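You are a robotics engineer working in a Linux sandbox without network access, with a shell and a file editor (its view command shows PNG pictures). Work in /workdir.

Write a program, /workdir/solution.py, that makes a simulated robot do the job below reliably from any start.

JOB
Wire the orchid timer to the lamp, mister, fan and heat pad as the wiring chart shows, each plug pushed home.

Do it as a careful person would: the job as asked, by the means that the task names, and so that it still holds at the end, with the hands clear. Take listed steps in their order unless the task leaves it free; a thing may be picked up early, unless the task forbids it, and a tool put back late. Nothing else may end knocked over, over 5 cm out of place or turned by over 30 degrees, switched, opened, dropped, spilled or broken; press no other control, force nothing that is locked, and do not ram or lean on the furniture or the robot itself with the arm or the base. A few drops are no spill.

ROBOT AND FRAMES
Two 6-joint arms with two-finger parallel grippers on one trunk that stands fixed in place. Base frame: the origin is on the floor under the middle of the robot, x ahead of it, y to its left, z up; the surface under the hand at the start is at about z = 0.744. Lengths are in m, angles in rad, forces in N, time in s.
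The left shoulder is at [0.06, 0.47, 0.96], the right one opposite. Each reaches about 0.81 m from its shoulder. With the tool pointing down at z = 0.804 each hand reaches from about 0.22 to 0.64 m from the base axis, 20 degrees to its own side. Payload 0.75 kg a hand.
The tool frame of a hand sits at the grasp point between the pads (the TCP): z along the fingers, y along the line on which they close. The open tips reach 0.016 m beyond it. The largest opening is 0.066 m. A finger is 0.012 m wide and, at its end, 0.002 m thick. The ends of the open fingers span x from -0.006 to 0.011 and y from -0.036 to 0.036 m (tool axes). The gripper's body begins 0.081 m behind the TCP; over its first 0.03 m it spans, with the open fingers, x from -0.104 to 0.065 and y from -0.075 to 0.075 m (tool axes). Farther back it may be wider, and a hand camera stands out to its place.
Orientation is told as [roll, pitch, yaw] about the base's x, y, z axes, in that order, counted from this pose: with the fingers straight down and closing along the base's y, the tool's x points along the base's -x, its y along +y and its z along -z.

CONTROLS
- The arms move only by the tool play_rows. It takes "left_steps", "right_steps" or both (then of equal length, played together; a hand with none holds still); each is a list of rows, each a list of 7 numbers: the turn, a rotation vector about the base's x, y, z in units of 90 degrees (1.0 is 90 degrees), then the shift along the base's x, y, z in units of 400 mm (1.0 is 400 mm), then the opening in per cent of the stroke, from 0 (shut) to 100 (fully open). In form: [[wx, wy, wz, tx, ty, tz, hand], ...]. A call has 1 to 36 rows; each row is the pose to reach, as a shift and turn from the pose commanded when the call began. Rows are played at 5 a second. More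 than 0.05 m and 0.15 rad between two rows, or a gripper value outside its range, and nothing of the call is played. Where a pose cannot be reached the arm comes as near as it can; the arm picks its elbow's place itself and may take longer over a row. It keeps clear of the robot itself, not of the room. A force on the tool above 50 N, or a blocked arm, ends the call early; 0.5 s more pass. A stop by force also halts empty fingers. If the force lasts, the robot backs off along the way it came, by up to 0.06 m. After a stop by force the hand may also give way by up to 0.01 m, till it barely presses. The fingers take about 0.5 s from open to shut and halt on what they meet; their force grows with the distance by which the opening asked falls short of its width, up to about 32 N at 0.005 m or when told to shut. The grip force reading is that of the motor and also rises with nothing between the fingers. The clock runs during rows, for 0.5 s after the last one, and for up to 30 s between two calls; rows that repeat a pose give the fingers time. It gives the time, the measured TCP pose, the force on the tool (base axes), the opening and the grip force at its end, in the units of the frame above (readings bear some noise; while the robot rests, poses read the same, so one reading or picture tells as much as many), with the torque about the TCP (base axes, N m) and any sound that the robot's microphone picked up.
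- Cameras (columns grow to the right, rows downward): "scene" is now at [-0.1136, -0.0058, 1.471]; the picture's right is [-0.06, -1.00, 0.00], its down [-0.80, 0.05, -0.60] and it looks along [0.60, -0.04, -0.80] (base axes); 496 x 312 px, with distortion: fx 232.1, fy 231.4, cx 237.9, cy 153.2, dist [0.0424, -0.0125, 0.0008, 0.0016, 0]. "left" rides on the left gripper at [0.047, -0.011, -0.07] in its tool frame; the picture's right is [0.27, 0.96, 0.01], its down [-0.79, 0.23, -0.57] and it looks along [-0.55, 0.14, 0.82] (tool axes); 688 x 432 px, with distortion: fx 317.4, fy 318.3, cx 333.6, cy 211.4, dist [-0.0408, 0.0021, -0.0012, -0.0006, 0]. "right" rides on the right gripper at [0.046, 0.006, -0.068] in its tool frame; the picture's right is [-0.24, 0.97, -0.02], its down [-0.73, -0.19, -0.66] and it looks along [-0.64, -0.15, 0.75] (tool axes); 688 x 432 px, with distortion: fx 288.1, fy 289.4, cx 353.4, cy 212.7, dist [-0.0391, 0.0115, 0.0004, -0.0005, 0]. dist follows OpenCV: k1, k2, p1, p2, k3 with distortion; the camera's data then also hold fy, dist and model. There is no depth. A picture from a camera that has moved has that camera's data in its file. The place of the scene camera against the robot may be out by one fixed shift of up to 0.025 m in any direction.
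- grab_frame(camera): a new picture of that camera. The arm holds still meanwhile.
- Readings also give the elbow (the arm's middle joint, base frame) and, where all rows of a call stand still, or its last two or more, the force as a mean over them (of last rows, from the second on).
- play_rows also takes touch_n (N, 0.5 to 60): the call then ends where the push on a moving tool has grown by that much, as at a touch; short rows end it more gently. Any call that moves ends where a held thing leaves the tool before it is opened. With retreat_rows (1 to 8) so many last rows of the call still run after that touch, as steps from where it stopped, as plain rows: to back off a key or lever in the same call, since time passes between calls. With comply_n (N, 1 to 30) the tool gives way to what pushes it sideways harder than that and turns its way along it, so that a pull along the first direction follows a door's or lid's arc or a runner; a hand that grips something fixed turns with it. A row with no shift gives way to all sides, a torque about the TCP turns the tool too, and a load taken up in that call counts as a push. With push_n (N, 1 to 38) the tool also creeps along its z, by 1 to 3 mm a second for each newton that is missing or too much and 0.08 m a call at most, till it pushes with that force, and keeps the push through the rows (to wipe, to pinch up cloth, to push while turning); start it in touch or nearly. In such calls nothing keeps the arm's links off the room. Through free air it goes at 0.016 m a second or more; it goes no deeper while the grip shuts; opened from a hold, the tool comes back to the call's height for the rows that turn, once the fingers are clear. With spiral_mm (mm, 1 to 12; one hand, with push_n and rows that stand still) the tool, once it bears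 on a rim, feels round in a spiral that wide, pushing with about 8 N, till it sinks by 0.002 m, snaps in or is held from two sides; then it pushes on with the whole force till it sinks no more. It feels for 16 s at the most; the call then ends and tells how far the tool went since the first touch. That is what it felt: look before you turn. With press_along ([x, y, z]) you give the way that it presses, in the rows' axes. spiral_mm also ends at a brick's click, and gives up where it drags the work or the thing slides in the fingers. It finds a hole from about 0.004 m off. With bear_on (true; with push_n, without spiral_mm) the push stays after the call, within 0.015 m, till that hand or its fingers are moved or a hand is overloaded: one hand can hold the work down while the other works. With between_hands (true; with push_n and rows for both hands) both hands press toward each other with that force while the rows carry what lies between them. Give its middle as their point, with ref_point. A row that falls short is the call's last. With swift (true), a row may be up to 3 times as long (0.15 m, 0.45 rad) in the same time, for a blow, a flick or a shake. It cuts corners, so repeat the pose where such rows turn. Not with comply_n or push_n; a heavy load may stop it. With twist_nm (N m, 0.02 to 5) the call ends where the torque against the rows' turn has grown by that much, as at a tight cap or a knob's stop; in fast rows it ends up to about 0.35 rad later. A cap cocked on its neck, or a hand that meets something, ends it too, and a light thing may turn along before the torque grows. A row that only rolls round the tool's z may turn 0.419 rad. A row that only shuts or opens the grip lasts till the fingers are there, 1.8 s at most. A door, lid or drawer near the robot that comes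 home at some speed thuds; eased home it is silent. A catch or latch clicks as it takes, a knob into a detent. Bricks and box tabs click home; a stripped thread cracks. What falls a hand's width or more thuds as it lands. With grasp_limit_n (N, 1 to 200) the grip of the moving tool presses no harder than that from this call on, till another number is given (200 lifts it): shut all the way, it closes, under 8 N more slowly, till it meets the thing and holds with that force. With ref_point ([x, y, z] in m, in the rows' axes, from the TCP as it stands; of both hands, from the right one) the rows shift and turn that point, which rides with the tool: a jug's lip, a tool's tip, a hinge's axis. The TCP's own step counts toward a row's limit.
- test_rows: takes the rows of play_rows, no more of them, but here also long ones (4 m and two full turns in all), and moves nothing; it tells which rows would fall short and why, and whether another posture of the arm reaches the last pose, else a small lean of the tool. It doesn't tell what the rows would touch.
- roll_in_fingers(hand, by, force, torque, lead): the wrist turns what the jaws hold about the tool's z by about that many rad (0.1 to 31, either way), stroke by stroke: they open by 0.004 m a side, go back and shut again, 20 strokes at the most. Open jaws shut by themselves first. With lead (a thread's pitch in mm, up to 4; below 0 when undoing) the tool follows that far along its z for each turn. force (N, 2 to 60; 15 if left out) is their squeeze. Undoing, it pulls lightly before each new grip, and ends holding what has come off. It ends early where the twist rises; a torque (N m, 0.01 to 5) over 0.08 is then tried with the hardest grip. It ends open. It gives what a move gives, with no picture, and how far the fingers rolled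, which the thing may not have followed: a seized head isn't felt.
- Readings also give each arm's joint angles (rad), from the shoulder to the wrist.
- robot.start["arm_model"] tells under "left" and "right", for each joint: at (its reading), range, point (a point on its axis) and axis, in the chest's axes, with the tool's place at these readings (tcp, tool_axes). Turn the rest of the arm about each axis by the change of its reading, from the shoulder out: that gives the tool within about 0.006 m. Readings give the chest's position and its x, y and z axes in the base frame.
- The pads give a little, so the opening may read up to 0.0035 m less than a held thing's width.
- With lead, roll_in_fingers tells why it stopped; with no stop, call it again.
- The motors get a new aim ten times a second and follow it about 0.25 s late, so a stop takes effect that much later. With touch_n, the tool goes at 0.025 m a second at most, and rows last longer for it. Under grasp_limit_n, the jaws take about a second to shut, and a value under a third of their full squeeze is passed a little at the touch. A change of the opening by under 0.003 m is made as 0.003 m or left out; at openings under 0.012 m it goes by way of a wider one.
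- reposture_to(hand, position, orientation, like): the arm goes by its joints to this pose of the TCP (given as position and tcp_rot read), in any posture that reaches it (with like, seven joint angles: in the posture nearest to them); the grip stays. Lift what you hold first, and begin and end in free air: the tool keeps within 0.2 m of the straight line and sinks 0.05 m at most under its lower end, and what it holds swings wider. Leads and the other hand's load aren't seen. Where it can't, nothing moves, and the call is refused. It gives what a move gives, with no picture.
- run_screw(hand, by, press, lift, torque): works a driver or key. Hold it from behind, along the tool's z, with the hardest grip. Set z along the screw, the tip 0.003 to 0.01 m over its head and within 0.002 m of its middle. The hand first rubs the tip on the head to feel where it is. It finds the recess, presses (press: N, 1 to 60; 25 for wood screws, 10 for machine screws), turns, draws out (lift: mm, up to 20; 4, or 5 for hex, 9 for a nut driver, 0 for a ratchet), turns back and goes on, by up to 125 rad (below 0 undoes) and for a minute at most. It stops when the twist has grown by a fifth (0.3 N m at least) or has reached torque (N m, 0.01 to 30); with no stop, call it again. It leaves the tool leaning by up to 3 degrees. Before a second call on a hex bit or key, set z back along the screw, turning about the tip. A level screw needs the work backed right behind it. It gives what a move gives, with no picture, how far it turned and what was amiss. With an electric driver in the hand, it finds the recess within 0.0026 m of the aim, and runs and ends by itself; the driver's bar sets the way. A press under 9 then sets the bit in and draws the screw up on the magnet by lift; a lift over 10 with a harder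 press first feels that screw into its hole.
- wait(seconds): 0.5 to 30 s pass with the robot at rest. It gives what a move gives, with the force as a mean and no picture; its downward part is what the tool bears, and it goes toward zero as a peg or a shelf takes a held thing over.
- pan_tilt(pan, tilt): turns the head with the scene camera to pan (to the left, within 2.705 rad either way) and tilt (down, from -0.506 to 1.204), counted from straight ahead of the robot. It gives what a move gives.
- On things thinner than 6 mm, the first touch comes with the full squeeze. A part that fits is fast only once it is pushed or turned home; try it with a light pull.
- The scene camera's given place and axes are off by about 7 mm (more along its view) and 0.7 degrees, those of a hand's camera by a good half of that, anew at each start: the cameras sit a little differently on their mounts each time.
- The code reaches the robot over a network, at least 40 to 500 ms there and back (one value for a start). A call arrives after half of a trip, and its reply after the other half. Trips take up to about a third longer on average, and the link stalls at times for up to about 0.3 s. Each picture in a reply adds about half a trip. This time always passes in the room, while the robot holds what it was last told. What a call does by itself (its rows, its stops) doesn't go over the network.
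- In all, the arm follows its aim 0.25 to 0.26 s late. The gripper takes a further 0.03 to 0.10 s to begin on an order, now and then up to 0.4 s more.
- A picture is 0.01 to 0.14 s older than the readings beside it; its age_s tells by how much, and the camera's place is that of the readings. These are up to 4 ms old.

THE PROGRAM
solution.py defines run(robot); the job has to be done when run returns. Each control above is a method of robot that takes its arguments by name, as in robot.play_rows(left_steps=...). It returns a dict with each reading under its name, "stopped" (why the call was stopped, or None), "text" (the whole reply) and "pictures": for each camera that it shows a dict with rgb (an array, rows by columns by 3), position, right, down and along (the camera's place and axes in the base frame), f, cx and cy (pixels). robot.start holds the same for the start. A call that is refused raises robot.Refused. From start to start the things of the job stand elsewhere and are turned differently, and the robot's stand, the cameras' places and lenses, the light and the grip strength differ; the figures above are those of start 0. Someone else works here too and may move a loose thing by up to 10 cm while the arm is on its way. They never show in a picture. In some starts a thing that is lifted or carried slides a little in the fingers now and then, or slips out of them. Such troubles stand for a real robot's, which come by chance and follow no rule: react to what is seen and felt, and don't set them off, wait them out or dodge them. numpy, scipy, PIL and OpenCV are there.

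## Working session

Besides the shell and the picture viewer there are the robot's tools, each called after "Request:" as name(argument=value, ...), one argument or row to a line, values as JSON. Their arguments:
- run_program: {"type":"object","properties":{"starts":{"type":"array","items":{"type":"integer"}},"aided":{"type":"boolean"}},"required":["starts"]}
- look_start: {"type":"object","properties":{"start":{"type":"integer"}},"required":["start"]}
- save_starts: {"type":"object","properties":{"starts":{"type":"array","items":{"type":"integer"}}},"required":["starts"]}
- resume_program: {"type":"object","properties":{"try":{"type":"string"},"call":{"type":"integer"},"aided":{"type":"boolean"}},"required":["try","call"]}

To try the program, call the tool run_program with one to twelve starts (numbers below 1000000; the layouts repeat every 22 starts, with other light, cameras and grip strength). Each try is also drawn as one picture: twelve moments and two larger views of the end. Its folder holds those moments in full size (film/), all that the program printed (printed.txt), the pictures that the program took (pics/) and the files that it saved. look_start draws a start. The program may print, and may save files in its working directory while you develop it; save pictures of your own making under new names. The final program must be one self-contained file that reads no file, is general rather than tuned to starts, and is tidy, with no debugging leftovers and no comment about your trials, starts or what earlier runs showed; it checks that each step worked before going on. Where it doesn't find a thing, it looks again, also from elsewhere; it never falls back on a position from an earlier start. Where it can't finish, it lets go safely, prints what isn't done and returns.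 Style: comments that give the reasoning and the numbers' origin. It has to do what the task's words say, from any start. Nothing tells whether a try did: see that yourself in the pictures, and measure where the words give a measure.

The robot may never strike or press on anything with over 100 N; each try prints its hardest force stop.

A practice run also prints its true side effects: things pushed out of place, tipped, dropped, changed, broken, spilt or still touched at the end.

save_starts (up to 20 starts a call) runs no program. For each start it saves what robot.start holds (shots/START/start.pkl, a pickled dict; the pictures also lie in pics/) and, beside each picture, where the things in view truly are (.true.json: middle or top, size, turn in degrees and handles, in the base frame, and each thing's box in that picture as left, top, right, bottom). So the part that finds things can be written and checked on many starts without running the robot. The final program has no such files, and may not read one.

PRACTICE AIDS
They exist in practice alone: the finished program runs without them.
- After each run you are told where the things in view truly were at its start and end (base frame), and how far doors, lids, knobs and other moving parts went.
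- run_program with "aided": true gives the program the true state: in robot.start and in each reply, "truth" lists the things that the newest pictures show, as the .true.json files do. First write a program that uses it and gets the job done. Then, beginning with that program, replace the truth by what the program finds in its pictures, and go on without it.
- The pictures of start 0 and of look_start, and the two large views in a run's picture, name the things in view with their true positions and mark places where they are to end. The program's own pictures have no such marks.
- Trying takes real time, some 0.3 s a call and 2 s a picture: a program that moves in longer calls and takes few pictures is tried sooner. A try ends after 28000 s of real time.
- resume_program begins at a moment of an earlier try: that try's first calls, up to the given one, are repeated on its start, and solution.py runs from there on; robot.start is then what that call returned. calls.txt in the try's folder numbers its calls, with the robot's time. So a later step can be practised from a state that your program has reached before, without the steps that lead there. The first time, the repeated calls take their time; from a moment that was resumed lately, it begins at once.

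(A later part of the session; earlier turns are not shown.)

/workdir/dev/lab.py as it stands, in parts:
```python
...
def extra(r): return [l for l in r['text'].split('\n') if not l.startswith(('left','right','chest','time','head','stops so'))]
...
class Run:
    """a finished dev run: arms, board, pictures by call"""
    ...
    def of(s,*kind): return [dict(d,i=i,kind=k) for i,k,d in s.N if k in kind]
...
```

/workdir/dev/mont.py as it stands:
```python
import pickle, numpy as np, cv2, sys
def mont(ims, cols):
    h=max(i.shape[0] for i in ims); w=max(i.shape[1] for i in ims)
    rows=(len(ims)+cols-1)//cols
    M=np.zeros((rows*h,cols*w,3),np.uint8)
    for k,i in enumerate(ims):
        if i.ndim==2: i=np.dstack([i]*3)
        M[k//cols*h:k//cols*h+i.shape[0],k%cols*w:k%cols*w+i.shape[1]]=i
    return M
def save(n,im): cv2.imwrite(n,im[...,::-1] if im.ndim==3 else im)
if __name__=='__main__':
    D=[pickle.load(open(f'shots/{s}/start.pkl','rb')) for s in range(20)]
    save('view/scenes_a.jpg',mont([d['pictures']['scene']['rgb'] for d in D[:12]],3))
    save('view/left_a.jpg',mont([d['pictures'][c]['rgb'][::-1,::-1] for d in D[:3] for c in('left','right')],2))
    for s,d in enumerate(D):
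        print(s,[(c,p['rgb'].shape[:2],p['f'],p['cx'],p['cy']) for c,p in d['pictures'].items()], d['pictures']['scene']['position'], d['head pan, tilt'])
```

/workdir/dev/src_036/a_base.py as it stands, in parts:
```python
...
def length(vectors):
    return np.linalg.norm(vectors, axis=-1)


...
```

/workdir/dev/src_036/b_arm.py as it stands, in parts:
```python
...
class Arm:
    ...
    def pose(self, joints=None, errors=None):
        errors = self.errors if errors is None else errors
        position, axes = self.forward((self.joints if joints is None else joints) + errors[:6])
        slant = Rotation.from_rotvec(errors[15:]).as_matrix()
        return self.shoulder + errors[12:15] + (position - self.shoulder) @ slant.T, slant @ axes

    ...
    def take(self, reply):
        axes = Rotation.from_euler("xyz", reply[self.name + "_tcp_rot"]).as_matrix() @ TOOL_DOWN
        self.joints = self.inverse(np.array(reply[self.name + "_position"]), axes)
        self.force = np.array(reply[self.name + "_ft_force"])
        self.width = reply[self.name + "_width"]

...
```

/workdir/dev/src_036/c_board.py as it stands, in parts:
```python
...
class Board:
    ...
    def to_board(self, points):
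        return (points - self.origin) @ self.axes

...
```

Request:
run_program(
  starts=[69,78,79,82,83,86,67,68],
)

```text
start 69: the program did not end by itself; ended at 772 s after 335 calls; force stops 0; side effects: none; picture: runs/036_start69/film.png
truly, at the start (base frame, m): black lead middle [0.351, 0.407, 0.74]; barrel plug middle [0.371, 0.556, 0.745], turned 164.0 degrees; barrel plug middle [0.444, 0.451, 0.745], turned 167.0 degrees; black lead middle [0.312, 0.198, 0.74]; barrel plug middle [0.399, 0.28, 0.745], turned 106.0 degrees; barrel plug middle [0.436, 0.203, 0.745], turned 136.0 degrees; black lead middle [0.304, 0.051, 0.74]; barrel plug middle [0.425, 0.076, 0.745], turned 93.0 degrees; barrel plug middle [0.415, 0.043, 0.745], turned 96.0 degrees; black lead middle [0.421, -0.156, 0.74]; barrel plug middle [0.539, -0.115, 0.745], turned 95.0 degrees; barrel plug middle [0.534, -0.217, 0.745], turned 71.0 degrees; perch middle [0.221, 0.531, 0.757], turned -102.0 degrees; ant moat middle [0.405, 0.572, 0.747], turned 112.0 degrees; perch middle [0.233, 0.584, 0.757], turned -102.0 degrees; nectar bottle middle [0.419, 0.676, 0.822], turned 84.0 degrees
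truly, at the end (base frame, m): black lead middle [0.397, 0.31, 0.76]; barrel plug middle [0.448, 0.477, 0.773], turned 103.0 degrees; barrel plug middle [0.515, 0.184, 0.773], turned 102.0 degrees; black lead middle [0.381, 0.265, 0.753]; barrel plug middle [0.478, 0.345, 0.773], turned 103.0 degrees; barrel plug middle [0.506, 0.223, 0.773], turned 104.0 degrees; black lead middle [0.437, 0.018, 0.754]; barrel plug middle [0.533, 0.107, 0.773], turned 104.0 degrees; barrel plug middle [0.561, -0.015, 0.773], turned 103.0 degrees; black lead middle [0.421, -0.156, 0.74]; barrel plug middle [0.539, -0.115, 0.745], turned 95.0 degrees; barrel plug middle [0.534, -0.217, 0.745], turned 71.0 degrees; perch middle [0.221, 0.531, 0.757], turned -102.0 degrees; perch middle [0.233, 0.584, 0.757], turned -102.0 degrees; perch block middle [0.252, 0.608, 0.748], turned -102.0 degrees; perch middle [0.245, 0.637, 0.757], turned -102.0 degrees
59 l 2; 102 l 1; 141 l drag; 170 l 3; 208 l 0; 253 r 6; 293 l 5;

start 78: the program ran to its end; ended at 834 s after 439 calls; force stops 0; side effects: none; picture: runs/036_start78/film.png
truly, at the start (base frame, m): black lead middle [0.276, 0.265, 0.74]; barrel plug middle [0.379, 0.324, 0.744], turned 93.0 degrees; barrel plug middle [0.399, 0.256, 0.744], turned 114.0 degrees; black lead middle [0.311, 0.008, 0.74]; barrel plug middle [0.385, 0.106, 0.744], turned 124.0 degrees; barrel plug middle [0.43, 0.04, 0.744], turned 124.0 degrees; black lead middle [0.313, -0.036, 0.742]; barrel plug middle [0.441, -0.021, 0.744], turned 94.0 degrees; barrel plug middle [0.414, -0.069, 0.744], turned 86.0 degrees; black lead middle [0.287, -0.28, 0.74]; barrel plug middle [0.4, -0.263, 0.744], turned 115.0 degrees; barrel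 plug middle [0.398, -0.325, 0.744], turned 83.0 degrees; perch middle [0.28, 0.453, 0.756], turned -79.0 degrees; ant moat middle [0.399, 0.449, 0.746], turned 138.0 degrees
truly, at the end (base frame, m): black lead middle [0.39, 0.162, 0.759]; barrel plug middle [0.451, 0.325, 0.772], turned 100.0 degrees; barrel plug middle [0.497, 0.028, 0.771], turned 99.0 degrees; black lead middle [0.37, 0.109, 0.752]; barrel plug middle [0.471, 0.192, 0.772], turned 99.0 degrees; barrel plug middle [0.491, 0.066, 0.771], turned 100.0 degrees; black lead middle [0.41, -0.132, 0.751]; barrel plug middle [0.51, -0.047, 0.771], turned 99.0 degrees; barrel plug middle [0.53, -0.173, 0.771], turned 99.0 degrees; black lead middle [0.444, -0.171, 0.759]; barrel plug middle [0.504, -0.009, 0.771], turned 99.0 degrees; barrel plug middle [0.554, -0.306, 0.772], turned 99.0 degrees; perch middle [0.28, 0.453, 0.756], turned -79.0 degrees; perch middle [0.27, 0.507, 0.756], turned -79.0 degrees; perch middle [0.259, 0.56, 0.756], turned -79.0 degrees; perch block middle [0.278, 0.537, 0.747], turned -79.0 degrees
58 r 6; 104 r 5; 143 l 2; 195 l 1; 238 l 3; 285 l 0; 331 r 7; 376 r 4; All eight plugs are home, as the chart shows.

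start 79: the program ran to its end; ended at 731 s after 432 calls; force stops 0; side effects: none; picture: runs/036_start79/film.png
truly, at the start (base frame, m): black lead middle [0.363, 0.169, 0.752]; barrel plug middle [0.41, 0.302, 0.754], turned 154.0 degrees; barrel plug middle [0.431, 0.227, 0.754], turned 174.0 degrees; black lead middle [0.367, 0.156, 0.75]; barrel plug middle [0.455, 0.096, 0.754], turned 40.0 degrees; barrel plug middle [0.451, 0.065, 0.754], turned 49.0 degrees; black lead middle [0.357, -0.092, 0.75]; barrel plug middle [0.475, -0.093, 0.754], turned 76.0 degrees; barrel plug middle [0.453, -0.178, 0.754], turned 63.0 degrees; black lead middle [0.276, -0.17, 0.75]; barrel plug middle [0.396, -0.226, 0.754], turned 22.0 degrees; barrel plug middle [0.292, -0.293, 0.754], turned 44.0 degrees; perch middle [0.352, 0.467, 0.767], turned -125.0 degrees
truly, at the end (base frame, m): black lead middle [0.439, 0.163, 0.77]; barrel plug middle [0.538, 0.306, 0.782], turned 86.0 degrees; barrel plug middle [0.511, 0.006, 0.782], turned 86.0 degrees; black lead middle [0.408, 0.116, 0.763]; barrel plug middle [0.525, 0.172, 0.782], turned 86.0 degrees; barrel plug middle [0.515, 0.044, 0.782], turned 85.0 degrees; black lead middle [0.388, -0.122, 0.762]; barrel plug middle [0.505, -0.07, 0.782], turned 85.0 degrees; barrel plug middle [0.494, -0.197, 0.782], turned 85.0 degrees; black lead middle [0.413, -0.176, 0.77]; barrel plug middle [0.509, -0.031, 0.782], turned 85.0 degrees; barrel plug middle [0.486, -0.331, 0.782], turned 84.0 degrees; perch middle [0.352, 0.467, 0.767], turned -125.0 degrees; perch middle [0.385, 0.513, 0.767], turned -125.0 degrees; perch block middle [0.413, 0.528, 0.758], turned -125.0 degrees; perch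 middle [0.418, 0.56, 0.767], turned -125.0 degrees
60 r 6; 105 r 5; 150 r 7; 196 r 4; 240 l 2; 283 l 1; 327 l 0; 373 l 3; All eight plugs are home, as the chart shows.

start 82: the program ran to its end; ended at 874 s after 457 calls; force stops 0; side effects: none; picture: runs/036_start82/film.png
truly, at the start (base frame, m): black lead middle [0.31, 0.165, 0.751]; barrel plug middle [0.442, 0.214, 0.754], turned 100.0 degrees; barrel plug middle [0.399, 0.158, 0.754], turned 122.0 degrees; black lead middle [0.332, 0.092, 0.749]; barrel plug middle [0.454, 0.124, 0.754], turned 109.0 degrees; barrel plug middle [0.44, 0.048, 0.754], turned 90.0 degrees; black lead middle [0.311, -0.153, 0.749]; barrel plug middle [0.331, -0.019, 0.754], turned 169.0 degrees; barrel plug middle [0.422, -0.102, 0.754], turned 145.0 degrees; black lead middle [0.368, -0.249, 0.749]; barrel plug middle [0.479, -0.193, 0.754], turned 93.0 degrees; barrel plug middle [0.48, -0.32, 0.754], turned 49.0 degrees; perch middle [0.322, 0.338, 0.767], turned -79.0 degrees; perch middle [0.311, 0.395, 0.767], turned -79.0 degrees; perch block middle [0.32, 0.426, 0.758], turned -79.0 degrees; perch middle [0.3, 0.452, 0.767], turned -79.0 degrees
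truly, at the end (base frame, m): black lead middle [0.403, 0.131, 0.768]; barrel plug middle [0.478, 0.289, 0.782], turned 97.0 degrees; barrel plug middle [0.501, -0.01, 0.782], turned 93.0 degrees; black lead middle [0.381, 0.094, 0.761]; barrel plug middle [0.488, 0.155, 0.782], turned 95.0 degrees; barrel plug middle [0.498, 0.029, 0.782], turned 95.0 degrees; black lead middle [0.399, -0.157, 0.763]; barrel plug middle [0.507, -0.088, 0.782], turned 95.0 degrees; barrel plug middle [0.516, -0.215, 0.782], turned 95.0 degrees; black lead middle [0.431, -0.206, 0.762]; barrel plug middle [0.504, -0.049, 0.782], turned 95.0 degrees; barrel plug middle [0.528, -0.348, 0.782], turned 94.0 degrees; perch middle [0.3, 0.452, 0.767], turned -79.0 degrees; perch middle [0.311, 0.395, 0.767], turned -79.0 degrees; perch middle [0.29, 0.509, 0.767], turned -79.0 degrees; perch block middle [0.32, 0.426, 0.758], turned -79.0 degrees
59 l 0; 103 l 3; 148 r 7; 193 r 4; 236 l 1; 286 l 2; 327 r drag; 356 r 6; 398 r 5; All eight plugs are home, as the chart shows.

start 83: the program ran to its end; ended at 851 s after 424 calls; force stops 0; side effects: none; picture: runs/036_start83/film.png
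truly, at the start (base frame, m): black lead middle [0.288, 0.192, 0.749]; barrel plug middle [0.383, 0.21, 0.753], turned 72.0 degrees; barrel plug middle [0.418, 0.184, 0.753], turned 109.0 degrees; black lead middle [0.263, 0.114, 0.749]; barrel plug middle [0.38, 0.11, 0.753], turned 83.0 degrees; barrel plug middle [0.366, 0.066, 0.753], turned 54.0 degrees; black lead middle [0.309, -0.069, 0.749]; barrel plug middle [0.409, 0.01, 0.753], turned 120.0 degrees; barrel plug middle [0.43, -0.109, 0.753], turned 65.0 degrees; black lead middle [0.321, -0.295, 0.749]; barrel plug middle [0.419, -0.238, 0.753], turned 87.0 degrees; barrel plug middle [0.453, -0.336, 0.753], turned 82.0 degrees; perch middle [0.293, 0.413, 0.766], turned -75.0 degrees; wiring chart middle [0.756, 0.031, 0.879], turned -82.0 degrees
truly, at the end (base frame, m): black lead middle [0.38, 0.132, 0.768]; barrel plug middle [0.444, 0.294, 0.782], turned 100.0 degrees; barrel plug middle [0.488, -0.002, 0.782], turned 97.0 degrees; black lead middle [0.361, 0.09, 0.761]; barrel plug middle [0.464, 0.161, 0.782], turned 99.0 degrees; barrel plug middle [0.483, 0.037, 0.782], turned 99.0 degrees; black lead middle [0.397, -0.162, 0.761]; barrel plug middle [0.5, -0.081, 0.782], turned 98.0 degrees; barrel plug middle [0.518, -0.205, 0.782], turned 97.0 degrees; black lead middle [0.43, -0.202, 0.769]; barrel plug middle [0.494, -0.042, 0.782], turned 98.0 degrees; barrel plug middle [0.537, -0.338, 0.782], turned 97.0 degrees; perch middle [0.278, 0.468, 0.766], turned -75.0 degrees; perch middle [0.293, 0.413, 0.766], turned -75.0 degrees; perch middle [0.263, 0.524, 0.766], turned -75.0 degrees; perch block middle [0.285, 0.5, 0.757], turned -75.0 degrees
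58 r 6; 101 r 5; 143 r 7; 186 r 4; 234 l 3; 280 l 0; 321 l 1; 364 l 2; All eight plugs are home, as the chart shows.

start 86: the program ran to its end; ended at 1085 s after 569 calls; force stops 0; side effects: none; picture: runs/036_start86/film.png
truly, at the start (base frame, m): black lead middle [0.276, 0.297, 0.746]; barrel plug middle [0.386, 0.262, 0.75], turned 41.0 degrees; barrel plug middle [0.311, 0.158, 0.75], turned 23.0 degrees; black lead middle [0.309, 0.167, 0.747]; barrel plug middle [0.446, 0.151, 0.75], turned 74.0 degrees; barrel plug middle [0.382, 0.13, 0.75], turned 100.0 degrees; black lead middle [0.288, 0.029, 0.746]; barrel plug middle [0.42, 0.079, 0.75], turned 99.0 degrees; barrel plug middle [0.382, -0.046, 0.75], turned 87.0 degrees; black lead middle [0.344, -0.25, 0.746]; barrel plug middle [0.443, -0.163, 0.75], turned 110.0 degrees; barrel plug middle [0.463, -0.273, 0.75], turned 123.0 degrees; perch middle [0.272, 0.396, 0.764], turned -105.0 degrees; perch middle [0.288, 0.455, 0.764], turned -105.0 degrees; ant moat middle [0.485, 0.408, 0.752], turned 124.0 degrees; perch block middle [0.31, 0.48, 0.754], turned -105.0 degrees
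truly, at the end (base frame, m): black lead middle [0.373, 0.157, 0.765]; barrel plug middle [0.456, 0.311, 0.778], turned 93.0 degrees; barrel plug middle [0.462, 0.011, 0.777], turned 92.0 degrees; black lead middle [0.349, 0.111, 0.757]; barrel plug middle [0.458, 0.176, 0.778], turned 93.0 degrees; barrel plug middle [0.462, 0.05, 0.778], turned 92.0 degrees; black lead middle [0.383, -0.179, 0.764]; barrel plug middle [0.464, -0.027, 0.777], turned 90.0 degrees; barrel plug middle [0.473, -0.328, 0.778], turned 90.0 degrees; black lead middle [0.353, -0.128, 0.757]; barrel plug middle [0.464, -0.066, 0.778], turned 91.0 degrees; barrel plug middle [0.468, -0.193, 0.778], turned 91.0 degrees; perch middle [0.288, 0.455, 0.764], turned -105.0 degrees; perch middle [0.272, 0.396, 0.764], turned -105.0 degrees; perch middle [0.303, 0.513, 0.764], turned -105.0 degrees; perch block middle [0.31, 0.48, 0.754], turned -105.0 degrees
60 r 7; 105 r 5; 150 r 6; 194 r 4; 246 l 2; 299 l 1; 350 l 0; 410 l drag; 447 l 3; Looking again: a plug did not snap home.
505 l 3; All eight plugs are home, as the chart shows.

start 67: the program ran to its end; ended at 1463 s after 776 calls; force stops 4, the hardest at 58 N; side effects: none; picture: runs/036_start67/film.png
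truly, at the start (base frame, m): black lead middle [0.308, 0.164, 0.74]; barrel plug middle [0.379, 0.253, 0.742], turned 126.0 degrees; barrel plug middle [0.434, 0.184, 0.742], turned 97.0 degrees; black lead middle [0.36, 0.114, 0.741]; barrel plug middle [0.448, 0.222, 0.742], turned 123.0 degrees; barrel plug middle [0.483, 0.092, 0.742], turned 108.0 degrees; black lead middle [0.315, -0.095, 0.738]; barrel plug middle [0.396, -0.023, 0.742], turned 126.0 degrees; barrel plug middle [0.437, -0.06, 0.742], turned 119.0 degrees; black lead middle [0.407, -0.132, 0.741]; barrel plug middle [0.532, -0.201, 0.742], turned 54.0 degrees; barrel plug middle [0.446, -0.218, 0.742], turned 57.0 degrees; perch middle [0.377, 0.424, 0.754], turned -71.0 degrees; perch middle [0.36, 0.474, 0.754], turned -71.0 degrees
truly, at the end (base frame, m): black lead middle [0.414, 0.101, 0.755]; barrel plug middle [0.496, 0.2, 0.77], turned -83.0 degrees; barrel plug middle [0.514, 0.072, 0.769], turned -82.0 degrees; black lead middle [0.44, 0.175, 0.761]; barrel plug middle [0.48, 0.333, 0.769], turned 101.0 degrees; barrel plug middle [0.517, 0.036, 0.769], turned 94.0 degrees; black lead middle [0.425, -0.11, 0.751]; barrel plug middle [0.529, -0.038, 0.769], turned 98.0 degrees; barrel plug middle [0.546, -0.166, 0.769], turned 97.0 degrees; black lead middle [0.461, -0.163, 0.75]; barrel plug middle [0.523, -0.002, 0.769], turned 100.0 degrees; barrel plug middle [0.565, -0.3, 0.769], turned 96.0 degrees; perch middle [0.36, 0.474, 0.754], turned -71.0 degrees; perch middle [0.343, 0.524, 0.754], turned -71.0 degrees; perch middle [0.377, 0.424, 0.754], turned -71.0 degrees; perch block middle [0.364, 0.503, 0.745], turned -71.0 degrees
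58 r 4; Looking again: a plug did not snap home.
111 r 4; 156 r 7; 198 l 3; 243 l 0; 284 l drag; Looking again: the left arm was stopped: stopped in row 10 (left hand): the force on the tool passed its limit at 55 N (the readings are from after the stop); the commanded pose is now the measured one.
Looking again: the left arm was stopped: stopped in row 5 (left hand): the force on the tool passed its limit at 58 N (the readings are from after the stop); the commanded pose is now the measured one.
Looking again: the left arm was stopped: stopped in row 5 (left hand): the force on the tool passed its limit at 58 N (the readings are from after the stop); the commanded pose is now the measured one.
Looking again: the left arm was stopped: stopped in row 5 (left hand): the force on the tool passed its limit at 58 N (the readings are from after the stop); the commanded pose is now the measured one.
332 l shift; Looking again: the left arm was stopped: stopped in row 18 (left hand): the arm was blocked; the commanded pose is now the measured one.
371 l shift; Looking again: the left arm was stopped: stopped in row 11 (left hand): the arm was blocked (hand on something outside); the commanded pose is now the measured one.
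418 r shift; 460 l 1; 504 l drag; Looking again: the left arm was stopped: stopped in row 3 (left hand): the held thing left the tool; the commanded pose is now the measured one.
531 l drag; Looking again: the left arm was stopped: stopped in row 12 (left hand): the held thing left the tool; the commanded pose is now the measured one.
574 l drag; 619 l 2; 669 r 5; 716 r 6; All eight plugs are home, as the chart shows.

start 68: the program ran to its end; ended at 892 s after 468 calls; force stops 0; side effects: none; picture: runs/036_start68/film.png
truly, at the start (base frame, m): black lead middle [0.307, 0.119, 0.736]; barrel plug middle [0.265, 0.235, 0.74], turned 177.0 degrees; barrel plug middle [0.388, 0.227, 0.74], turned 152.0 degrees; black lead middle [0.291, -0.066, 0.737]; barrel plug middle [0.369, 0.002, 0.74], turned 103.0 degrees; barrel plug middle [0.434, -0.124, 0.74], turned 70.0 degrees; black lead middle [0.339, -0.078, 0.736]; barrel plug middle [0.462, -0.085, 0.74], turned 68.0 degrees; barrel plug middle [0.432, -0.159, 0.74], turned 68.0 degrees; black lead middle [0.374, -0.188, 0.736]; barrel plug middle [0.507, -0.206, 0.74], turned 69.0 degrees; barrel plug middle [0.451, -0.264, 0.74], turned 62.0 degrees; perch middle [0.286, 0.378, 0.752], turned -101.0 degrees
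truly, at the end (base frame, m): black lead middle [0.375, 0.094, 0.748]; barrel plug middle [0.48, 0.168, 0.768], turned 97.0 degrees; barrel plug middle [0.495, 0.041, 0.768], turned 97.0 degrees; black lead middle [0.396, 0.144, 0.753]; barrel plug middle [0.464, 0.301, 0.768], turned 98.0 degrees; barrel plug middle [0.499, 0.004, 0.768], turned 96.0 degrees; black lead middle [0.405, -0.151, 0.75]; barrel plug middle [0.509, -0.073, 0.768], turned 97.0 degrees; barrel plug middle [0.525, -0.199, 0.768], turned 96.0 degrees; black lead middle [0.44, -0.195, 0.749]; barrel plug middle [0.504, -0.035, 0.768], turned 98.0 degrees; barrel plug middle [0.543, -0.333, 0.768], turned 97.0 degrees; perch middle [0.296, 0.431, 0.752], turned -101.0 degrees; perch middle [0.306, 0.483, 0.752], turned -101.0 degrees; perch middle [0.286, 0.378, 0.752], turned -101.0 degrees; perch block middle [0.315, 0.454, 0.743], turned -101.0 degrees
60 l 2; 104 l 1; 147 r 3; 193 r 5; 235 l drag; 265 l 0; 309 r 4; 356 r 6; 403 r 7; All eight plugs are home, as the chart shows.
```

```bash
cd /workdir; ls -la runs/036_start69 runs/036_start67| head -30; tail -c 800 runs/036_start69/printed.txt; echo; tail -12 runs/036_start69/calls.txt | cut -c1-200; ls -la --time-style=full-iso runs/036_start69/pics | tail -4; df -h . | tail -1
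```

```text
runs/036_start67:
total 3660
drwxr-xr-x  4 agent agent    4096 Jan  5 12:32 .
drwxr-xr-x 98 agent agent    4096 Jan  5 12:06 ..
-rw-r--r--  1 agent agent   17425 Jan  1  1970 calls.txt
drwxr-xr-x  2 agent agent    4096 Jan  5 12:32 film
-rw-r--r--  1 agent agent 1559247 Jan  1  1970 film.png
-rw-r--r--  1 agent agent 1526289 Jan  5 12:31 log.pkl
-rw-r--r--  1 agent agent  485937 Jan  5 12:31 notes.pkl
drwxr-xr-x  2 agent agent   20480 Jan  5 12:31 pics
-rw-r--r--  1 agent agent    1656 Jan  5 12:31 printed.txt
-rw-r--r--  1 agent agent  107495 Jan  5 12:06 solution.py

runs/036_start69:
total 1700
drwxr-xr-x  4 agent agent    4096 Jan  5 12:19 .
drwxr-xr-x 98 agent agent    4096 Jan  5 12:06 ..
-rw-r--r--  1 agent agent    7325 Jan  1  1970 calls.txt
drwxr-xr-x  2 agent agent    4096 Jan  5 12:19 film
-rw-r--r--  1 agent agent 1589279 Jan  1  1970 film.png
drwxr-xr-x  2 agent agent   12288 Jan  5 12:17 pics
-rw-r--r--  1 agent agent      65 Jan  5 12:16 printed.txt
-rw-r--r--  1 agent agent  107495 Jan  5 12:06 solution.py
59 l 2; 102 l 1; 141 l drag; 170 l 3; 208 l 0; 253 r 6; 293 l 5; 
324 739.8 s grab_frame
325 743.8 s play_rows
326 744.3 s grab_frame
327 749.2 s play_rows
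328 749.6 s grab_frame
329 753.9 s play_rows
330 754.3 s grab_frame
331 761.2 s play_rows
332 765.2 s play_rows
333 765.6 s grab_frame
334 770.7 s play_rows
335 771.1 s grab_frame
-rw-r--r-- 1 agent agent    278 1970-01-01 00:00:00.000000000 +0000 380_right.json
-rw-r--r-- 1 agent agent 353227 1970-01-01 00:00:00.000000000 +0000 380_right.png
-rw-r--r-- 1 agent agent    279 1970-01-01 00:00:00.000000000 +0000 382_right.json
-rw-r--r-- 1 agent agent 377023 1970-01-01 00:00:00.000000000 +0000 382_right.png
/dev/vda        252G  6.4G   75G   8% /
```

View /workdir/runs/036_start69/film.png

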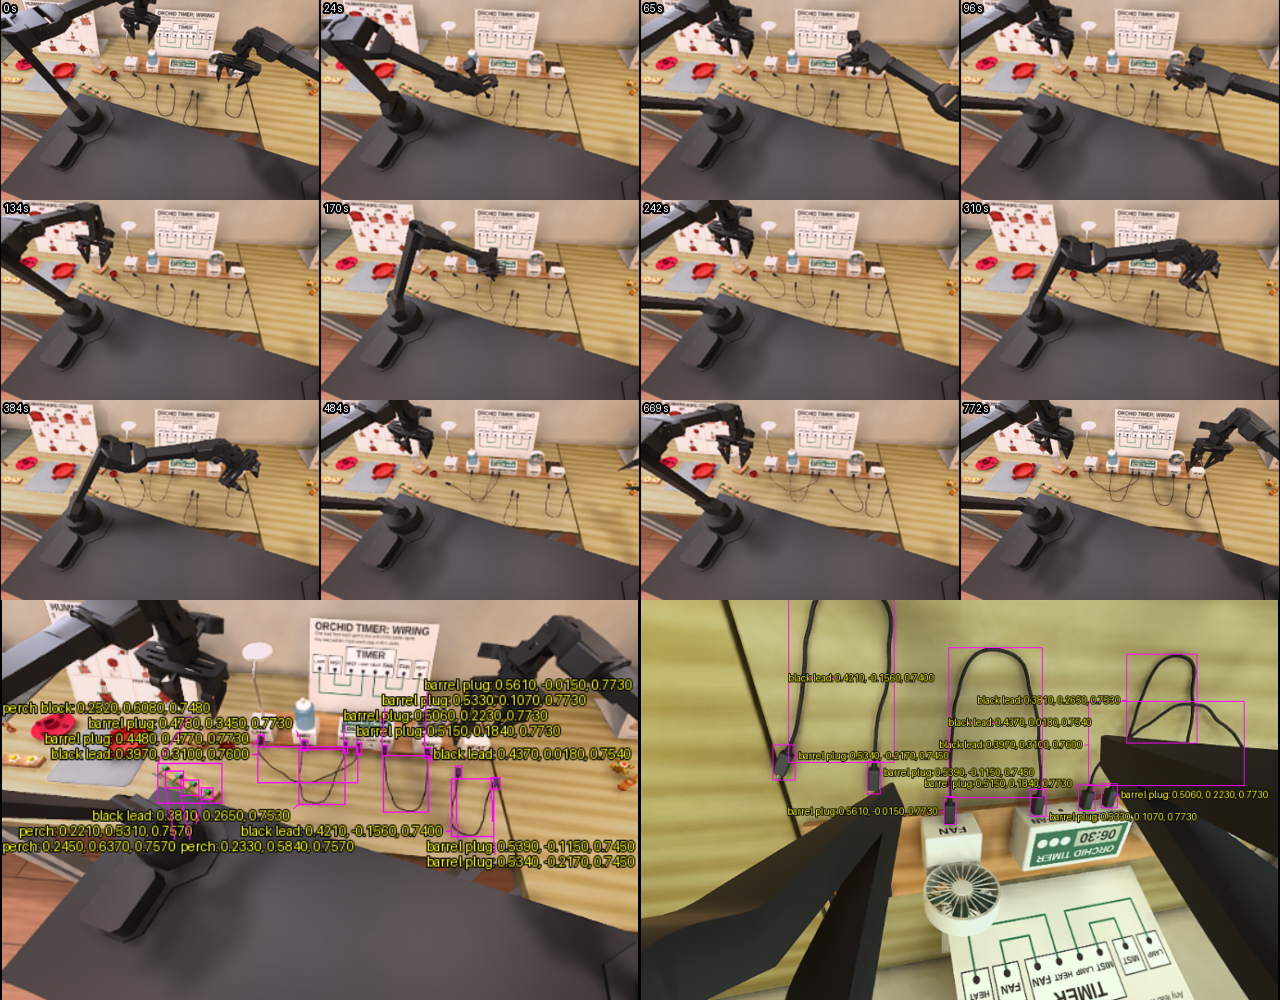

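```bash
cd /workdir && cat > dev/m1.py <<'E'
exec(open('dev/lab.py').read())
# moves of run:lo-hi
for arg in sys.argv[1:]:
    run,rg=arg.split(':'); r=Run(run); lo,hi=map(int,rg.split('-')); M={m[-1]:m for m in r.M}
    for i in range(lo,hi+1):
        n,k,x=r.L[i]
        if n=='grab_frame' or isinstance(x,str): continue
        a=r.A[k.get('hand') or list(k)[0].split('_')[0]]; a.take(x); p,R=a.pose()
        print(i,n[:4],a.name[0],len(k.get(a.name+'_steps',[])),'at',(r.b.to_board(p)*1e3).round(),'q',a.joints.round(2),'F',np.round(a.force),'w %.1f'%(a.width*1e3),('miss %.0f'%(1e3*length(p-a.pose(M[i][2])[0])) if i in M else ''),(x['stopped'] or '')[:70],*[d['kind'] for d in r.of('step','pinch','hold','front','push','ease','trouble') if d['i']==i],*[e for e in extra(x) if 'heard' in e])
E
python3 dev/m1.py 036s67:284-400; python3 dev/q10.py 036s67:58,198,243,284,332,371,418,460,504,531,574,619
```

```text
285 play r 13 at [-343. -415.  303.] q [ 0.16 -0.55  2.05 -0.    1.65  0.16] F [4. 1. 2.] w 66.1 miss 1 
286 play l 18 at [-67. 261.  31.] q [ 0.53  0.45  1.86 -0.08  0.73  0.59] F [-5.  3.  3.] w 21.5 miss 1 
287 play l 5 at [-69. 260.  -8.] q [ 0.53  0.54  1.87 -0.07  0.63  0.6 ] F [-0. -2.  3.] w 21.5 miss 2 
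288 play l 2 at [-68. 261. -17.] q [ 0.52  0.57  1.87 -0.08  0.61  0.6 ] F [-9.  4. 10.] w 20.9 miss 2 
289 play l 3 at [-68. 257. -17.] q [ 0.53  0.57  1.87 -0.08  0.6   0.6 ] F [-7.  2.  7.] w 3.5  
291 play l 3 at [-67. 259.  -2.] q [ 0.52  0.53  1.87 -0.07  0.64  0.59] F [ 6. -4. -6.] w 3.5 miss 1 
292 play l 10 at [-127.  223.   -2.] q [ 0.71  0.5   1.94 -0.13  0.65  1.19] F [ 7. -4. -6.] w 3.5 miss 5 
293 play l 3 at [-129.  224.  -17.] q [ 0.71  0.54  1.94 -0.13  0.61  1.19] F [-0.  4.  5.] w 3.5 miss 5 
294 play l 3 at [-129.  222.  -17.] q [ 0.71  0.54  1.94 -0.13  0.6   1.19] F [2. 2. 5.] w 20.6  
295 play l 5 at [-129.  221.   33.] q [ 0.71  0.41  1.94 -0.11  0.72  1.17] F [ 4. -2. -7.] w 20.3 miss 2 
296 play l 20 at [-128.  209.   89.] q [ 0.74  0.37  1.77 -0.12  1.02  0.65] F [ 7. -2. -6.] w 65.0  stopped in row 10 (left hand): the force on the tool passed its limit  trouble
297 play l 16 at [-126.  212.   98.] q [ 0.73  0.32  1.82 -0.11  0.97  0.56] F [ 5. -3. -9.] w 64.7  stopped in row 5 (left hand): the force on the tool passed its limit a trouble
298 play l 16 at [-125.  214.  103.] q [ 0.72  0.29  1.85 -0.1   0.94  0.49] F [ 5. -4. -8.] w 65.0  stopped in row 5 (left hand): the force on the tool passed its limit a trouble
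299 play l 16 at [-126.  215.  107.] q [ 0.71  0.26  1.87 -0.09  0.9   0.43] F [  6.  -3. -10.] w 65.0  stopped in row 5 (left hand): the force on the tool passed its limit a trouble
300 play l 16 at [-227.  461.  297.] q [ 0.15 -0.55  2.06 -0.01  1.66  0.19] F [ 1. -2. -6.] w 65.8 miss 7 
301 repo l 0 at [-225.  459.  299.] q [ 0.15 -0.55  2.05  0.    1.65  0.15] F [ 1.  0. -2.] w 65.8  
302 repo r 0 at [-343. -415.  303.] q [ 0.16 -0.55  2.05 -0.    1.65  0.16] F [-0. -0. -2.] w 66.1  
303 play l 15 at [-257.  178.  221.] q [ 1.02  0.38  1.37 -0.01  1.89 -0.06] F [-4.  8. -3.] w 65.8 miss 1 
305 play l 9 at [-255.  341.  222.] q [ 0.81 -0.07  1.98 -0.11  1.72 -0.26] F [ 5. -6.  1.] w 65.8 miss 1 
307 play l 8 at [-193.  403.  240.] q [ 0.33 -0.39  2.13  0.    1.38 -0.75] F [ 6. -3.  2.] w 65.8 miss 1 
309 play l 14 at [-224.  459.  302.] q [ 0.15 -0.55  2.04 -0.01  1.65  0.15] F [ 0. -0. -4.] w 65.8 miss 2 
310 play r 24 at [-182.   55.  225.] q [0.95 0.55 1.11 0.4  1.06 1.76] F [-8. -9. -2.] w 66.1 miss 1 
312 play r 17 at [-233. -241.  231.] q [ 0.35 -0.23  2.21  0.76  0.92  0.81] F [ 6.  4. -0.] w 66.1 miss 1 
314 play r 15 at [-180. -392.  224.] q [ 0.08  0.33  1.46  0.25  1.85 -0.01] F [-9. -1. -1.] w 66.1 miss 1 
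316 play r 10 at [-230. -211.  223.] q [0.7  0.39 1.34 0.07 1.91 0.15] F [-7. -7. -2.] w 66.1 miss 1 
318 play r 9 at [-205.  -38.  231.] q [0.88 0.67 0.81 0.31 1.8  0.34] F [ -9. -12.  -4.] w 66.1 miss 2 
320 play r 21 at [-343. -414.  303.] q [ 0.16 -0.55  2.05 -0.    1.65  0.16] F [5. 2. 2.] w 66.1 miss 1 
321 play l 18 at [-54. 275.  61.] q [ 0.64  0.3   2.17 -1.12  0.44  1.72] F [-5.  3.  4.] w 65.8 miss 1 
323 play l 15 at [-57. -26.  61.] q [ 1.02  1.06  0.71 -0.6   1.15  1.31] F [-8. 14.  1.] w 65.8 miss 0 
325 play l 28 at [-223.  457.  302.] q [ 0.16 -0.55  2.05 -0.    1.64  0.16] F [ 1. -1. -4.] w 65.8 miss 1 
326 play r 29 at [-58.  27.  62.] q [ 1.03  1.01  0.8  -0.58  0.98  1.1 ] F [ -8. -14.   2.] w 66.1 miss 2 
328 play r 16 at [ -15. -274.   77.] q [ 0.43  0.71  1.22 -0.06  1.11  0.27] F [ 0.  0. -5.] w 66.1 miss 2 
330 play r 21 at [-342. -414.  305.] q [ 0.16 -0.55  2.04 -0.    1.65  0.16] F [ 1.  0. -5.] w 66.1 miss 1 
331 play l 21 at [-132.  262.   46.] q [ 0.74  0.46  1.84 -0.29  1.07  2.4 ] F [-4.  4.  3.] w 65.8 miss 1 
333 play l 8 at [-84. 271.   2.] q [ 0.59  0.57  1.8  -0.22  0.88  2.25] F [-5.  2.  3.] w 21.2 miss 1 
335 play l 3 at [-86. 269. -10.] q [ 0.61  0.61  1.78 -0.26  0.89  2.31] F [-6.  6.  2.] w 21.2 miss 1 
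337 play l 3 at [-85. 269. -13.] q [ 0.6   0.6   1.8  -0.23  0.85  2.29] F [ 7. -6. -4.] w 21.2 miss 2 
338 play l 3 at [-85. 269. -13.] q [ 0.6   0.6   1.8  -0.23  0.85  2.3 ] F [ 6. -5. -1.] w 11.9   hold
339 play l 4 at [-84. 267.  35.] q [ 0.6   0.5   1.78 -0.21  0.97  2.27] F [ 3.  2. -7.] w 11.9 miss 4 
340 play l 18 at [-147.  234.   30.] q [ 0.8   0.35  2.1  -0.38  0.59  1.38] F [ 5.  1. -1.] w 11.9  stopped in row 18 (left hand): the arm was blocked; the commanded pose
341 play l 3 at [-146.  236.   30.] q [ 0.79  0.34  2.09 -0.38  0.59  1.37] F [ 3.  4. -2.] w 20.9  
342 play l 5 at [-139.  240.   76.] q [ 0.78  0.24  2.06 -0.33  0.74  1.33] F [ 21.  -3. -19.] w 22.3 miss 14  trouble
343 play l 17 at [-231.  453.  298.] q [ 0.19 -0.56  2.06 -0.01  1.65  0.18] F [ 0. -1. -3.] w 66.1 miss 8 
344 repo l 0 at [-227.  457.  301.] q [ 0.16 -0.55  2.05 -0.    1.65  0.16] F [-4. -1. -3.] w 66.1  
345 repo r 0 at [-342. -414.  305.] q [ 0.16 -0.55  2.04 -0.    1.65  0.16] F [-0.  0.  2.] w 66.1  
346 play l 15 at [-264.  159.  221.] q [ 1.05  0.43  1.28  0.01  1.92 -0.04] F [-5.  9. -2.] w 66.1 miss 1 
348 play l 12 at [-179.  360.  222.] q [ 0.5   0.11  1.77 -0.07  1.8  -0.65] F [ 7. -4. -1.] w 66.1 miss 2 
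350 play l 14 at [-212.  432.  222.] q [ 0.02 -0.13  2.06  0.25  1.71 -0.11] F [ 7. -1.  0.] w 66.1 miss 1 
352 play l 8 at [-225.  459.  302.] q [ 0.15 -0.55  2.05  0.    1.65  0.14] F [ 2.  0. -3.] w 66.1 miss 2 
353 play r 20 at [-276.  -32.  232.] q [1.03 0.01 1.94 0.44 0.54 1.58] F [-3. -6. -1.] w 66.1 miss 1 
355 play r 17 at [-226. -361.  232.] q [-0.06  0.    1.95  0.63  1.52  0.15] F [-5.  1. -2.] w 66.1 miss 1 
357 play r 15 at [-235. -225.  224.] q [0.68 0.35 1.4  0.06 1.89 0.13] F [-7. -6. -2.] w 66.1 miss 1 
359 play r 12 at [-342. -416.  304.] q [ 0.15 -0.55  2.04 -0.    1.65  0.15] F [4. 3. 4.] w 66.1 miss 1 
360 play l 18 at [-55. 276.  62.] q [ 0.65  0.3   2.17 -1.12  0.44  1.72] F [-5.  3.  2.] w 66.1 miss 1 
362 play l 15 at [-56. -28.  61.] q [ 1.02  1.07  0.7  -0.59  1.15  1.3 ] F [-9. 14.  1.] w 66.1 miss 1 
364 play l 28 at [-225.  458.  302.] q [ 0.15 -0.56  2.05 -0.    1.64  0.16] F [ 0. -0. -4.] w 66.1 miss 1 
365 play r 28 at [-57.  27.  61.] q [ 1.03  1.01  0.81 -0.59  0.97  1.1 ] F [ -8. -14.   2.] w 66.1 miss 1 
367 play r 16 at [ -33. -277.   73.] q [ 0.43  0.66  1.32 -0.06  1.07  0.28] F [ 8.  3. -3.] w 66.1 miss 3 
369 play r 20 at [-341. -413.  305.] q [ 0.16 -0.55  2.04 -0.    1.65  0.16] F [ 0.  1. -4.] w 66.1 miss 2 
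370 play l 20 at [-99. 216.  47.] q [ 0.71  0.54  1.66 -0.2   1.06  2.24] F [-6.  5.  2.] w 66.1 miss 1 
372 play l 8 at [-140.  236.    3.] q [ 0.78  0.55  1.84 -0.26  0.92  2.39] F [ 1. -1.  2.] w 21.2 miss 2 
373 play l 2 at [-139.  237.    3.] q [ 0.78  0.55  1.84 -0.27  0.92  2.39] F [ 1. -0.  2.] w 21.2 miss 1 
375 play l 3 at [-138.  239.  -13.] q [ 0.76  0.58  1.86 -0.25  0.85  2.39] F [ 2. -2.  5.] w 21.5 miss 3 
376 play l 2 at [-138.  239.  -13.] q [ 0.76  0.58  1.86 -0.25  0.85  2.38] F [1. 0. 7.] w 22.0 miss 2 
377 play l 2 at [-139.  240.  -14.] q [ 0.76  0.58  1.86 -0.25  0.85  2.39] F [-1.  4.  7.] w 21.7 miss 2 
378 play l 2 at [-138.  239.  -14.] q [ 0.76  0.58  1.86 -0.25  0.85  2.39] F [-0.  2.  7.] w 21.7 miss 2 
379 play l 2 at [-138.  239.  -14.] q [ 0.76  0.58  1.86 -0.25  0.85  2.39] F [3. 0. 7.] w 21.7 miss 2 
381 play l 2 at [-138.  239.  -15.] q [ 0.76  0.58  1.86 -0.25  0.85  2.39] F [-1.  2. 11.] w 21.5 miss 3 
382 play l 3 at [-137.  239.  -15.] q [ 0.76  0.58  1.86 -0.26  0.84  2.39] F [-1.  4. 12.] w 12.5   hold
383 play l 5 at [-138.  235.   34.] q [ 0.77  0.48  1.84 -0.23  0.97  2.37] F [ 2.  2. -6.] w 12.8 miss 2 
384 play l 18 at [-119.  198.   24.] q [ 0.8   0.55  1.73 -0.28  0.93  1.87] F [ 5. -3. -0.] w 12.2  stopped in row 11 (left hand): the arm was blocked (hand on something 
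385 play l 3 at [-115.  207.   22.] q [ 0.78  0.55  1.74 -0.29  0.93  1.87] F [ 5. -4. -4.] w 21.2  
386 play l 4 at [-115.  208.   73.] q [ 0.78  0.45  1.72 -0.26  1.05  1.84] F [ 1. -1. -6.] w 21.2 miss 8  trouble
387 play l 18 at [-220.  465.  303.] q [ 0.11 -0.55  2.04 -0.    1.64  0.13] F [ 1. -1. -4.] w 65.8 miss 9 
388 repo l 0 at [-223.  457.  303.] q [ 0.16 -0.55  2.04  0.    1.65  0.15] F [2. 0. 1.] w 65.8  
389 repo r 0 at [-341. -414.  305.] q [ 0.16 -0.55  2.04 -0.    1.65  0.16] F [2. 1. 2.] w 66.1  
390 play l 16 at [-190.  131.  219.] q [ 0.94  0.68  0.88 -0.06  2.08 -0.17] F [-8. 11. -3.] w 65.8 miss 2 
392 play l 12 at [-161.  337.  222.] q [ 0.52  0.2   1.65 -0.06  1.84 -0.64] F [ 8. -5.  0.] w 65.8 miss 1 
394 play l 14 at [-218.  466.  221.] q [-0.09 -0.16  2.1   0.19  1.73 -0.22] F [ 7. -1.  1.] w 65.8 miss 1 
396 play l 9 at [-225.  457.  302.] q [ 0.16 -0.55  2.04 -0.    1.65  0.15] F [ 0. -0. -4.] w 65.8 miss 1 
397 play r 9 at [-224. -397.  225.] q [ 0.06  0.19  1.67  0.23  1.79 -0.05] F [-8.  1. -2.] w 66.1 miss 1 
399 play r 9 at [-258. -326.  224.] q [ 0.49  0.14  1.71 -0.05  1.8  -0.07] F [8. 5. 0.] w 66.1 miss 0 
```

View /workdir/view/a.png

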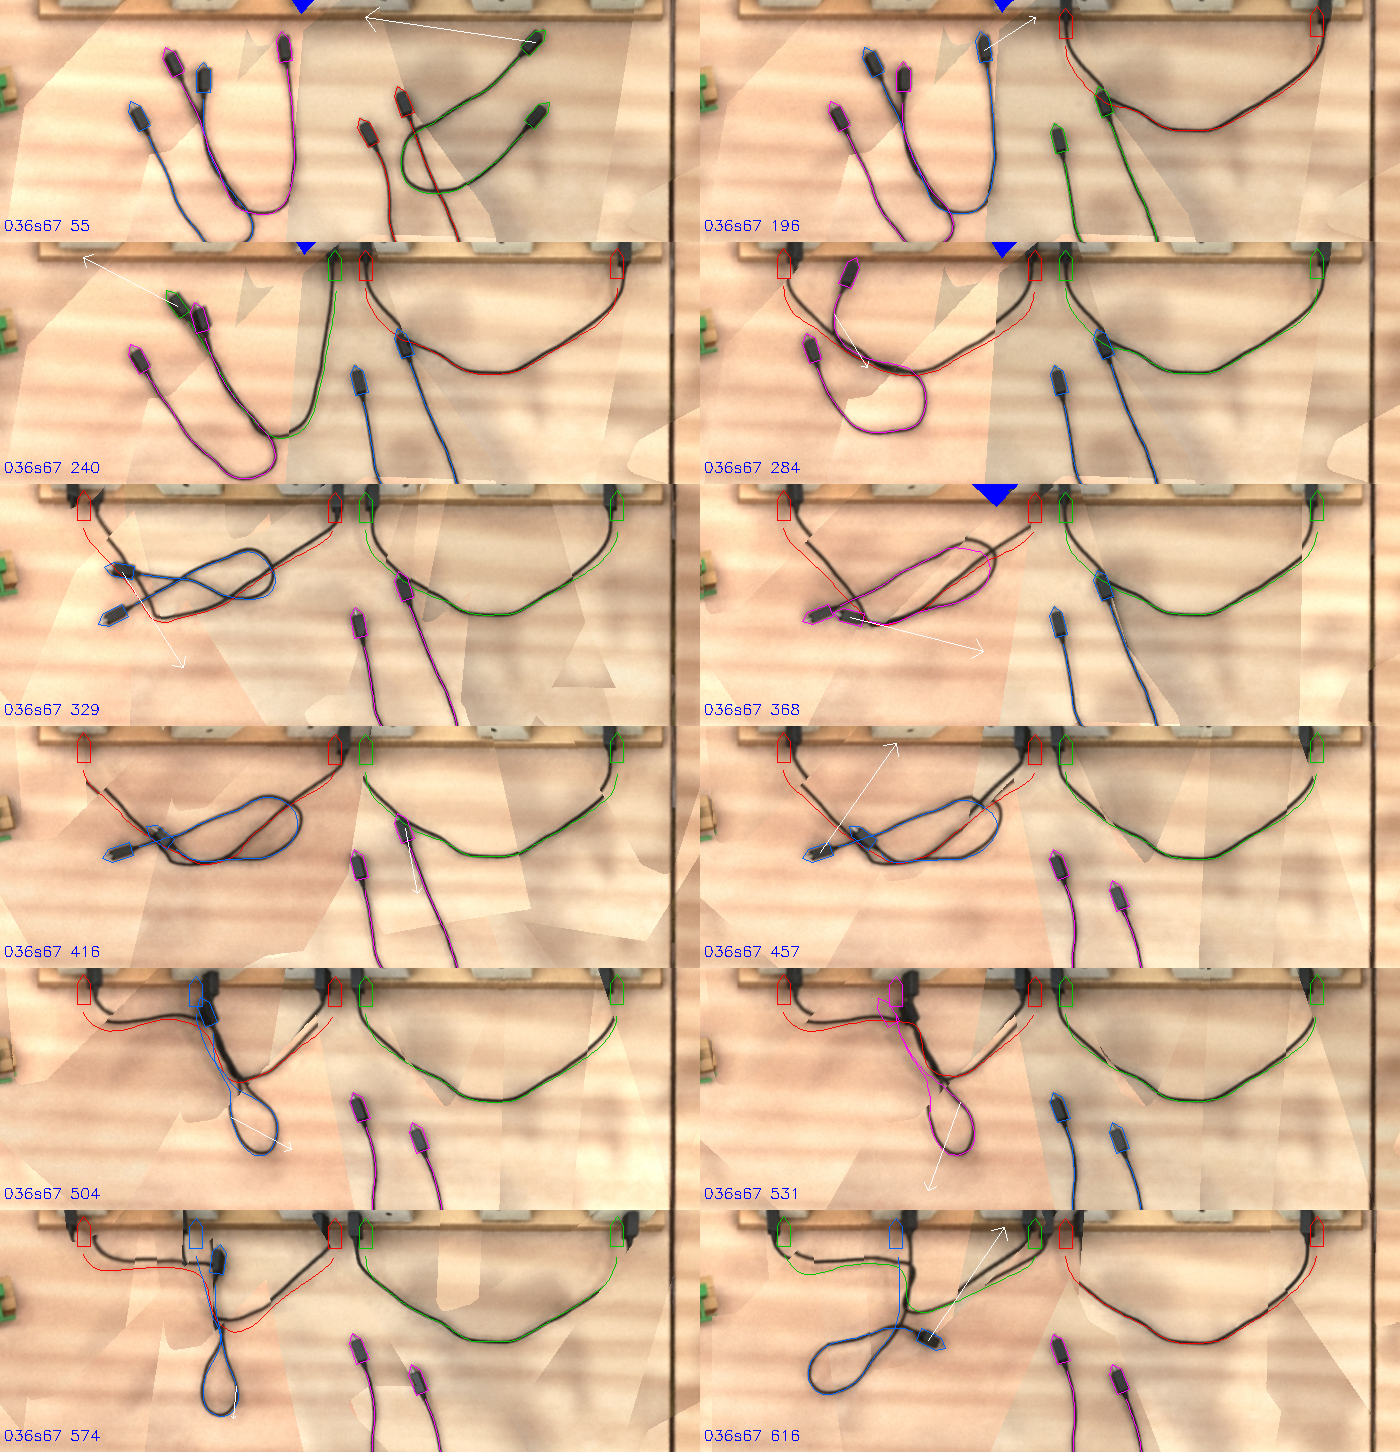

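```bash
cd /workdir && cat > solution.py <<'E'
import cv2
def run(robot):
    for c in ('left','scene'):
        cv2.imwrite('x_%s.png'%c, robot.grab_frame(camera=c)['pictures'][c]['rgb'][...,::-1])
    r=robot.play_rows(left_steps=[[0,0,0,0,0,0.02*i,60] for i in range(1,6)])
    print(r['text'])
    for c in ('left','scene'):
        cv2.imwrite('y_%s.png'%c, robot.grab_frame(camera=c)['pictures'][c]['rgb'][...,::-1])
E
```

```text
(no output)
```

Request:
resume_program(
  try="036_start67",
  call=295,
)

```text
start 67: the program ran to its end; ended at 521 s after 5 calls; force stops 0; side effects: none; picture: runs/037_start67/film.png
truly, at the start (base frame, m): black lead middle [0.308, 0.164, 0.74]; barrel plug middle [0.379, 0.253, 0.742], turned 126.0 degrees; barrel plug middle [0.434, 0.184, 0.742], turned 97.0 degrees; black lead middle [0.36, 0.114, 0.741]; barrel plug middle [0.448, 0.222, 0.742], turned 123.0 degrees; barrel plug middle [0.483, 0.092, 0.742], turned 108.0 degrees; black lead middle [0.315, -0.095, 0.738]; barrel plug middle [0.396, -0.023, 0.742], turned 126.0 degrees; barrel plug middle [0.437, -0.06, 0.742], turned 119.0 degrees; black lead middle [0.407, -0.132, 0.741]; barrel plug middle [0.532, -0.201, 0.742], turned 54.0 degrees; barrel plug middle [0.446, -0.218, 0.742], turned 57.0 degrees; perch middle [0.377, 0.424, 0.754], turned -71.0 degrees; perch middle [0.36, 0.474, 0.754], turned -71.0 degrees
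truly, at the end (base frame, m): black lead middle [0.395, 0.174, 0.752]; barrel plug middle [0.374, 0.295, 0.742], turned 86.0 degrees; barrel plug middle [0.419, 0.263, 0.743], turned -41.0 degrees; black lead middle [0.413, 0.18, 0.771]; barrel plug middle [0.482, 0.333, 0.77], turned 102.0 degrees; barrel plug middle [0.518, 0.036, 0.769], turned 93.0 degrees; black lead middle [0.31, -0.089, 0.738]; barrel plug middle [0.387, -0.012, 0.742], turned 111.0 degrees; barrel plug middle [0.437, -0.06, 0.742], turned 119.0 degrees; black lead middle [0.462, -0.162, 0.751]; barrel plug middle [0.523, -0.002, 0.769], turned 99.0 degrees; barrel plug middle [0.565, -0.3, 0.769], turned 97.0 degrees; perch middle [0.377, 0.424, 0.754], turned -71.0 degrees; perch middle [0.36, 0.474, 0.754], turned -71.0 degrees; perch block middle [0.364, 0.503, 0.745], turned -71.0 degrees; perch middle [0.343, 0.524, 0.754], turned -71.0 degrees
time: 520.1
left_position: [0.3745, 0.2149, 0.8419]
left_tcp_rot: [-0.03, -0.098, 0.37]
left_ft_force: [1.8, -1.9, -4.7]
left_moment: [-0.02, -0.17, -0.03]
left_width: 0.0394
left_finger_force: 0.1
left_joint angles: [0.717, 0.33, 0.0, 1.901, -0.096, 0.841, 1.145]
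left_elbow: [0.1761, 0.3689, 1.2249]
right_position: [0.2495, -0.4406, 1.0692]
right_tcp_rot: [-0.002, 0.004, -0.002]
right_ft_force: [4.4, 0.5, 2.2]
right_moment: [0.07, -0.16, -0.01]
right_width: 0.0661
right_finger_force: 0.0
right_joint angles: [0.155, -0.552, 0.0, 2.049, 0.0, 1.649, 0.157]
right_elbow: [-0.045, -0.4862, 1.2472]
left joints allow a turn about the tool's z of: [4.189, -1.92]
chest position: [0.0001, -0.0001, 0.9601]
chest axes: [[1.0, 0.0, 0.0], [0.0, 1.0, 0.0], [0.0, 0.0, 1.0]]
head pan, tilt: [0.295, 1.068]
```

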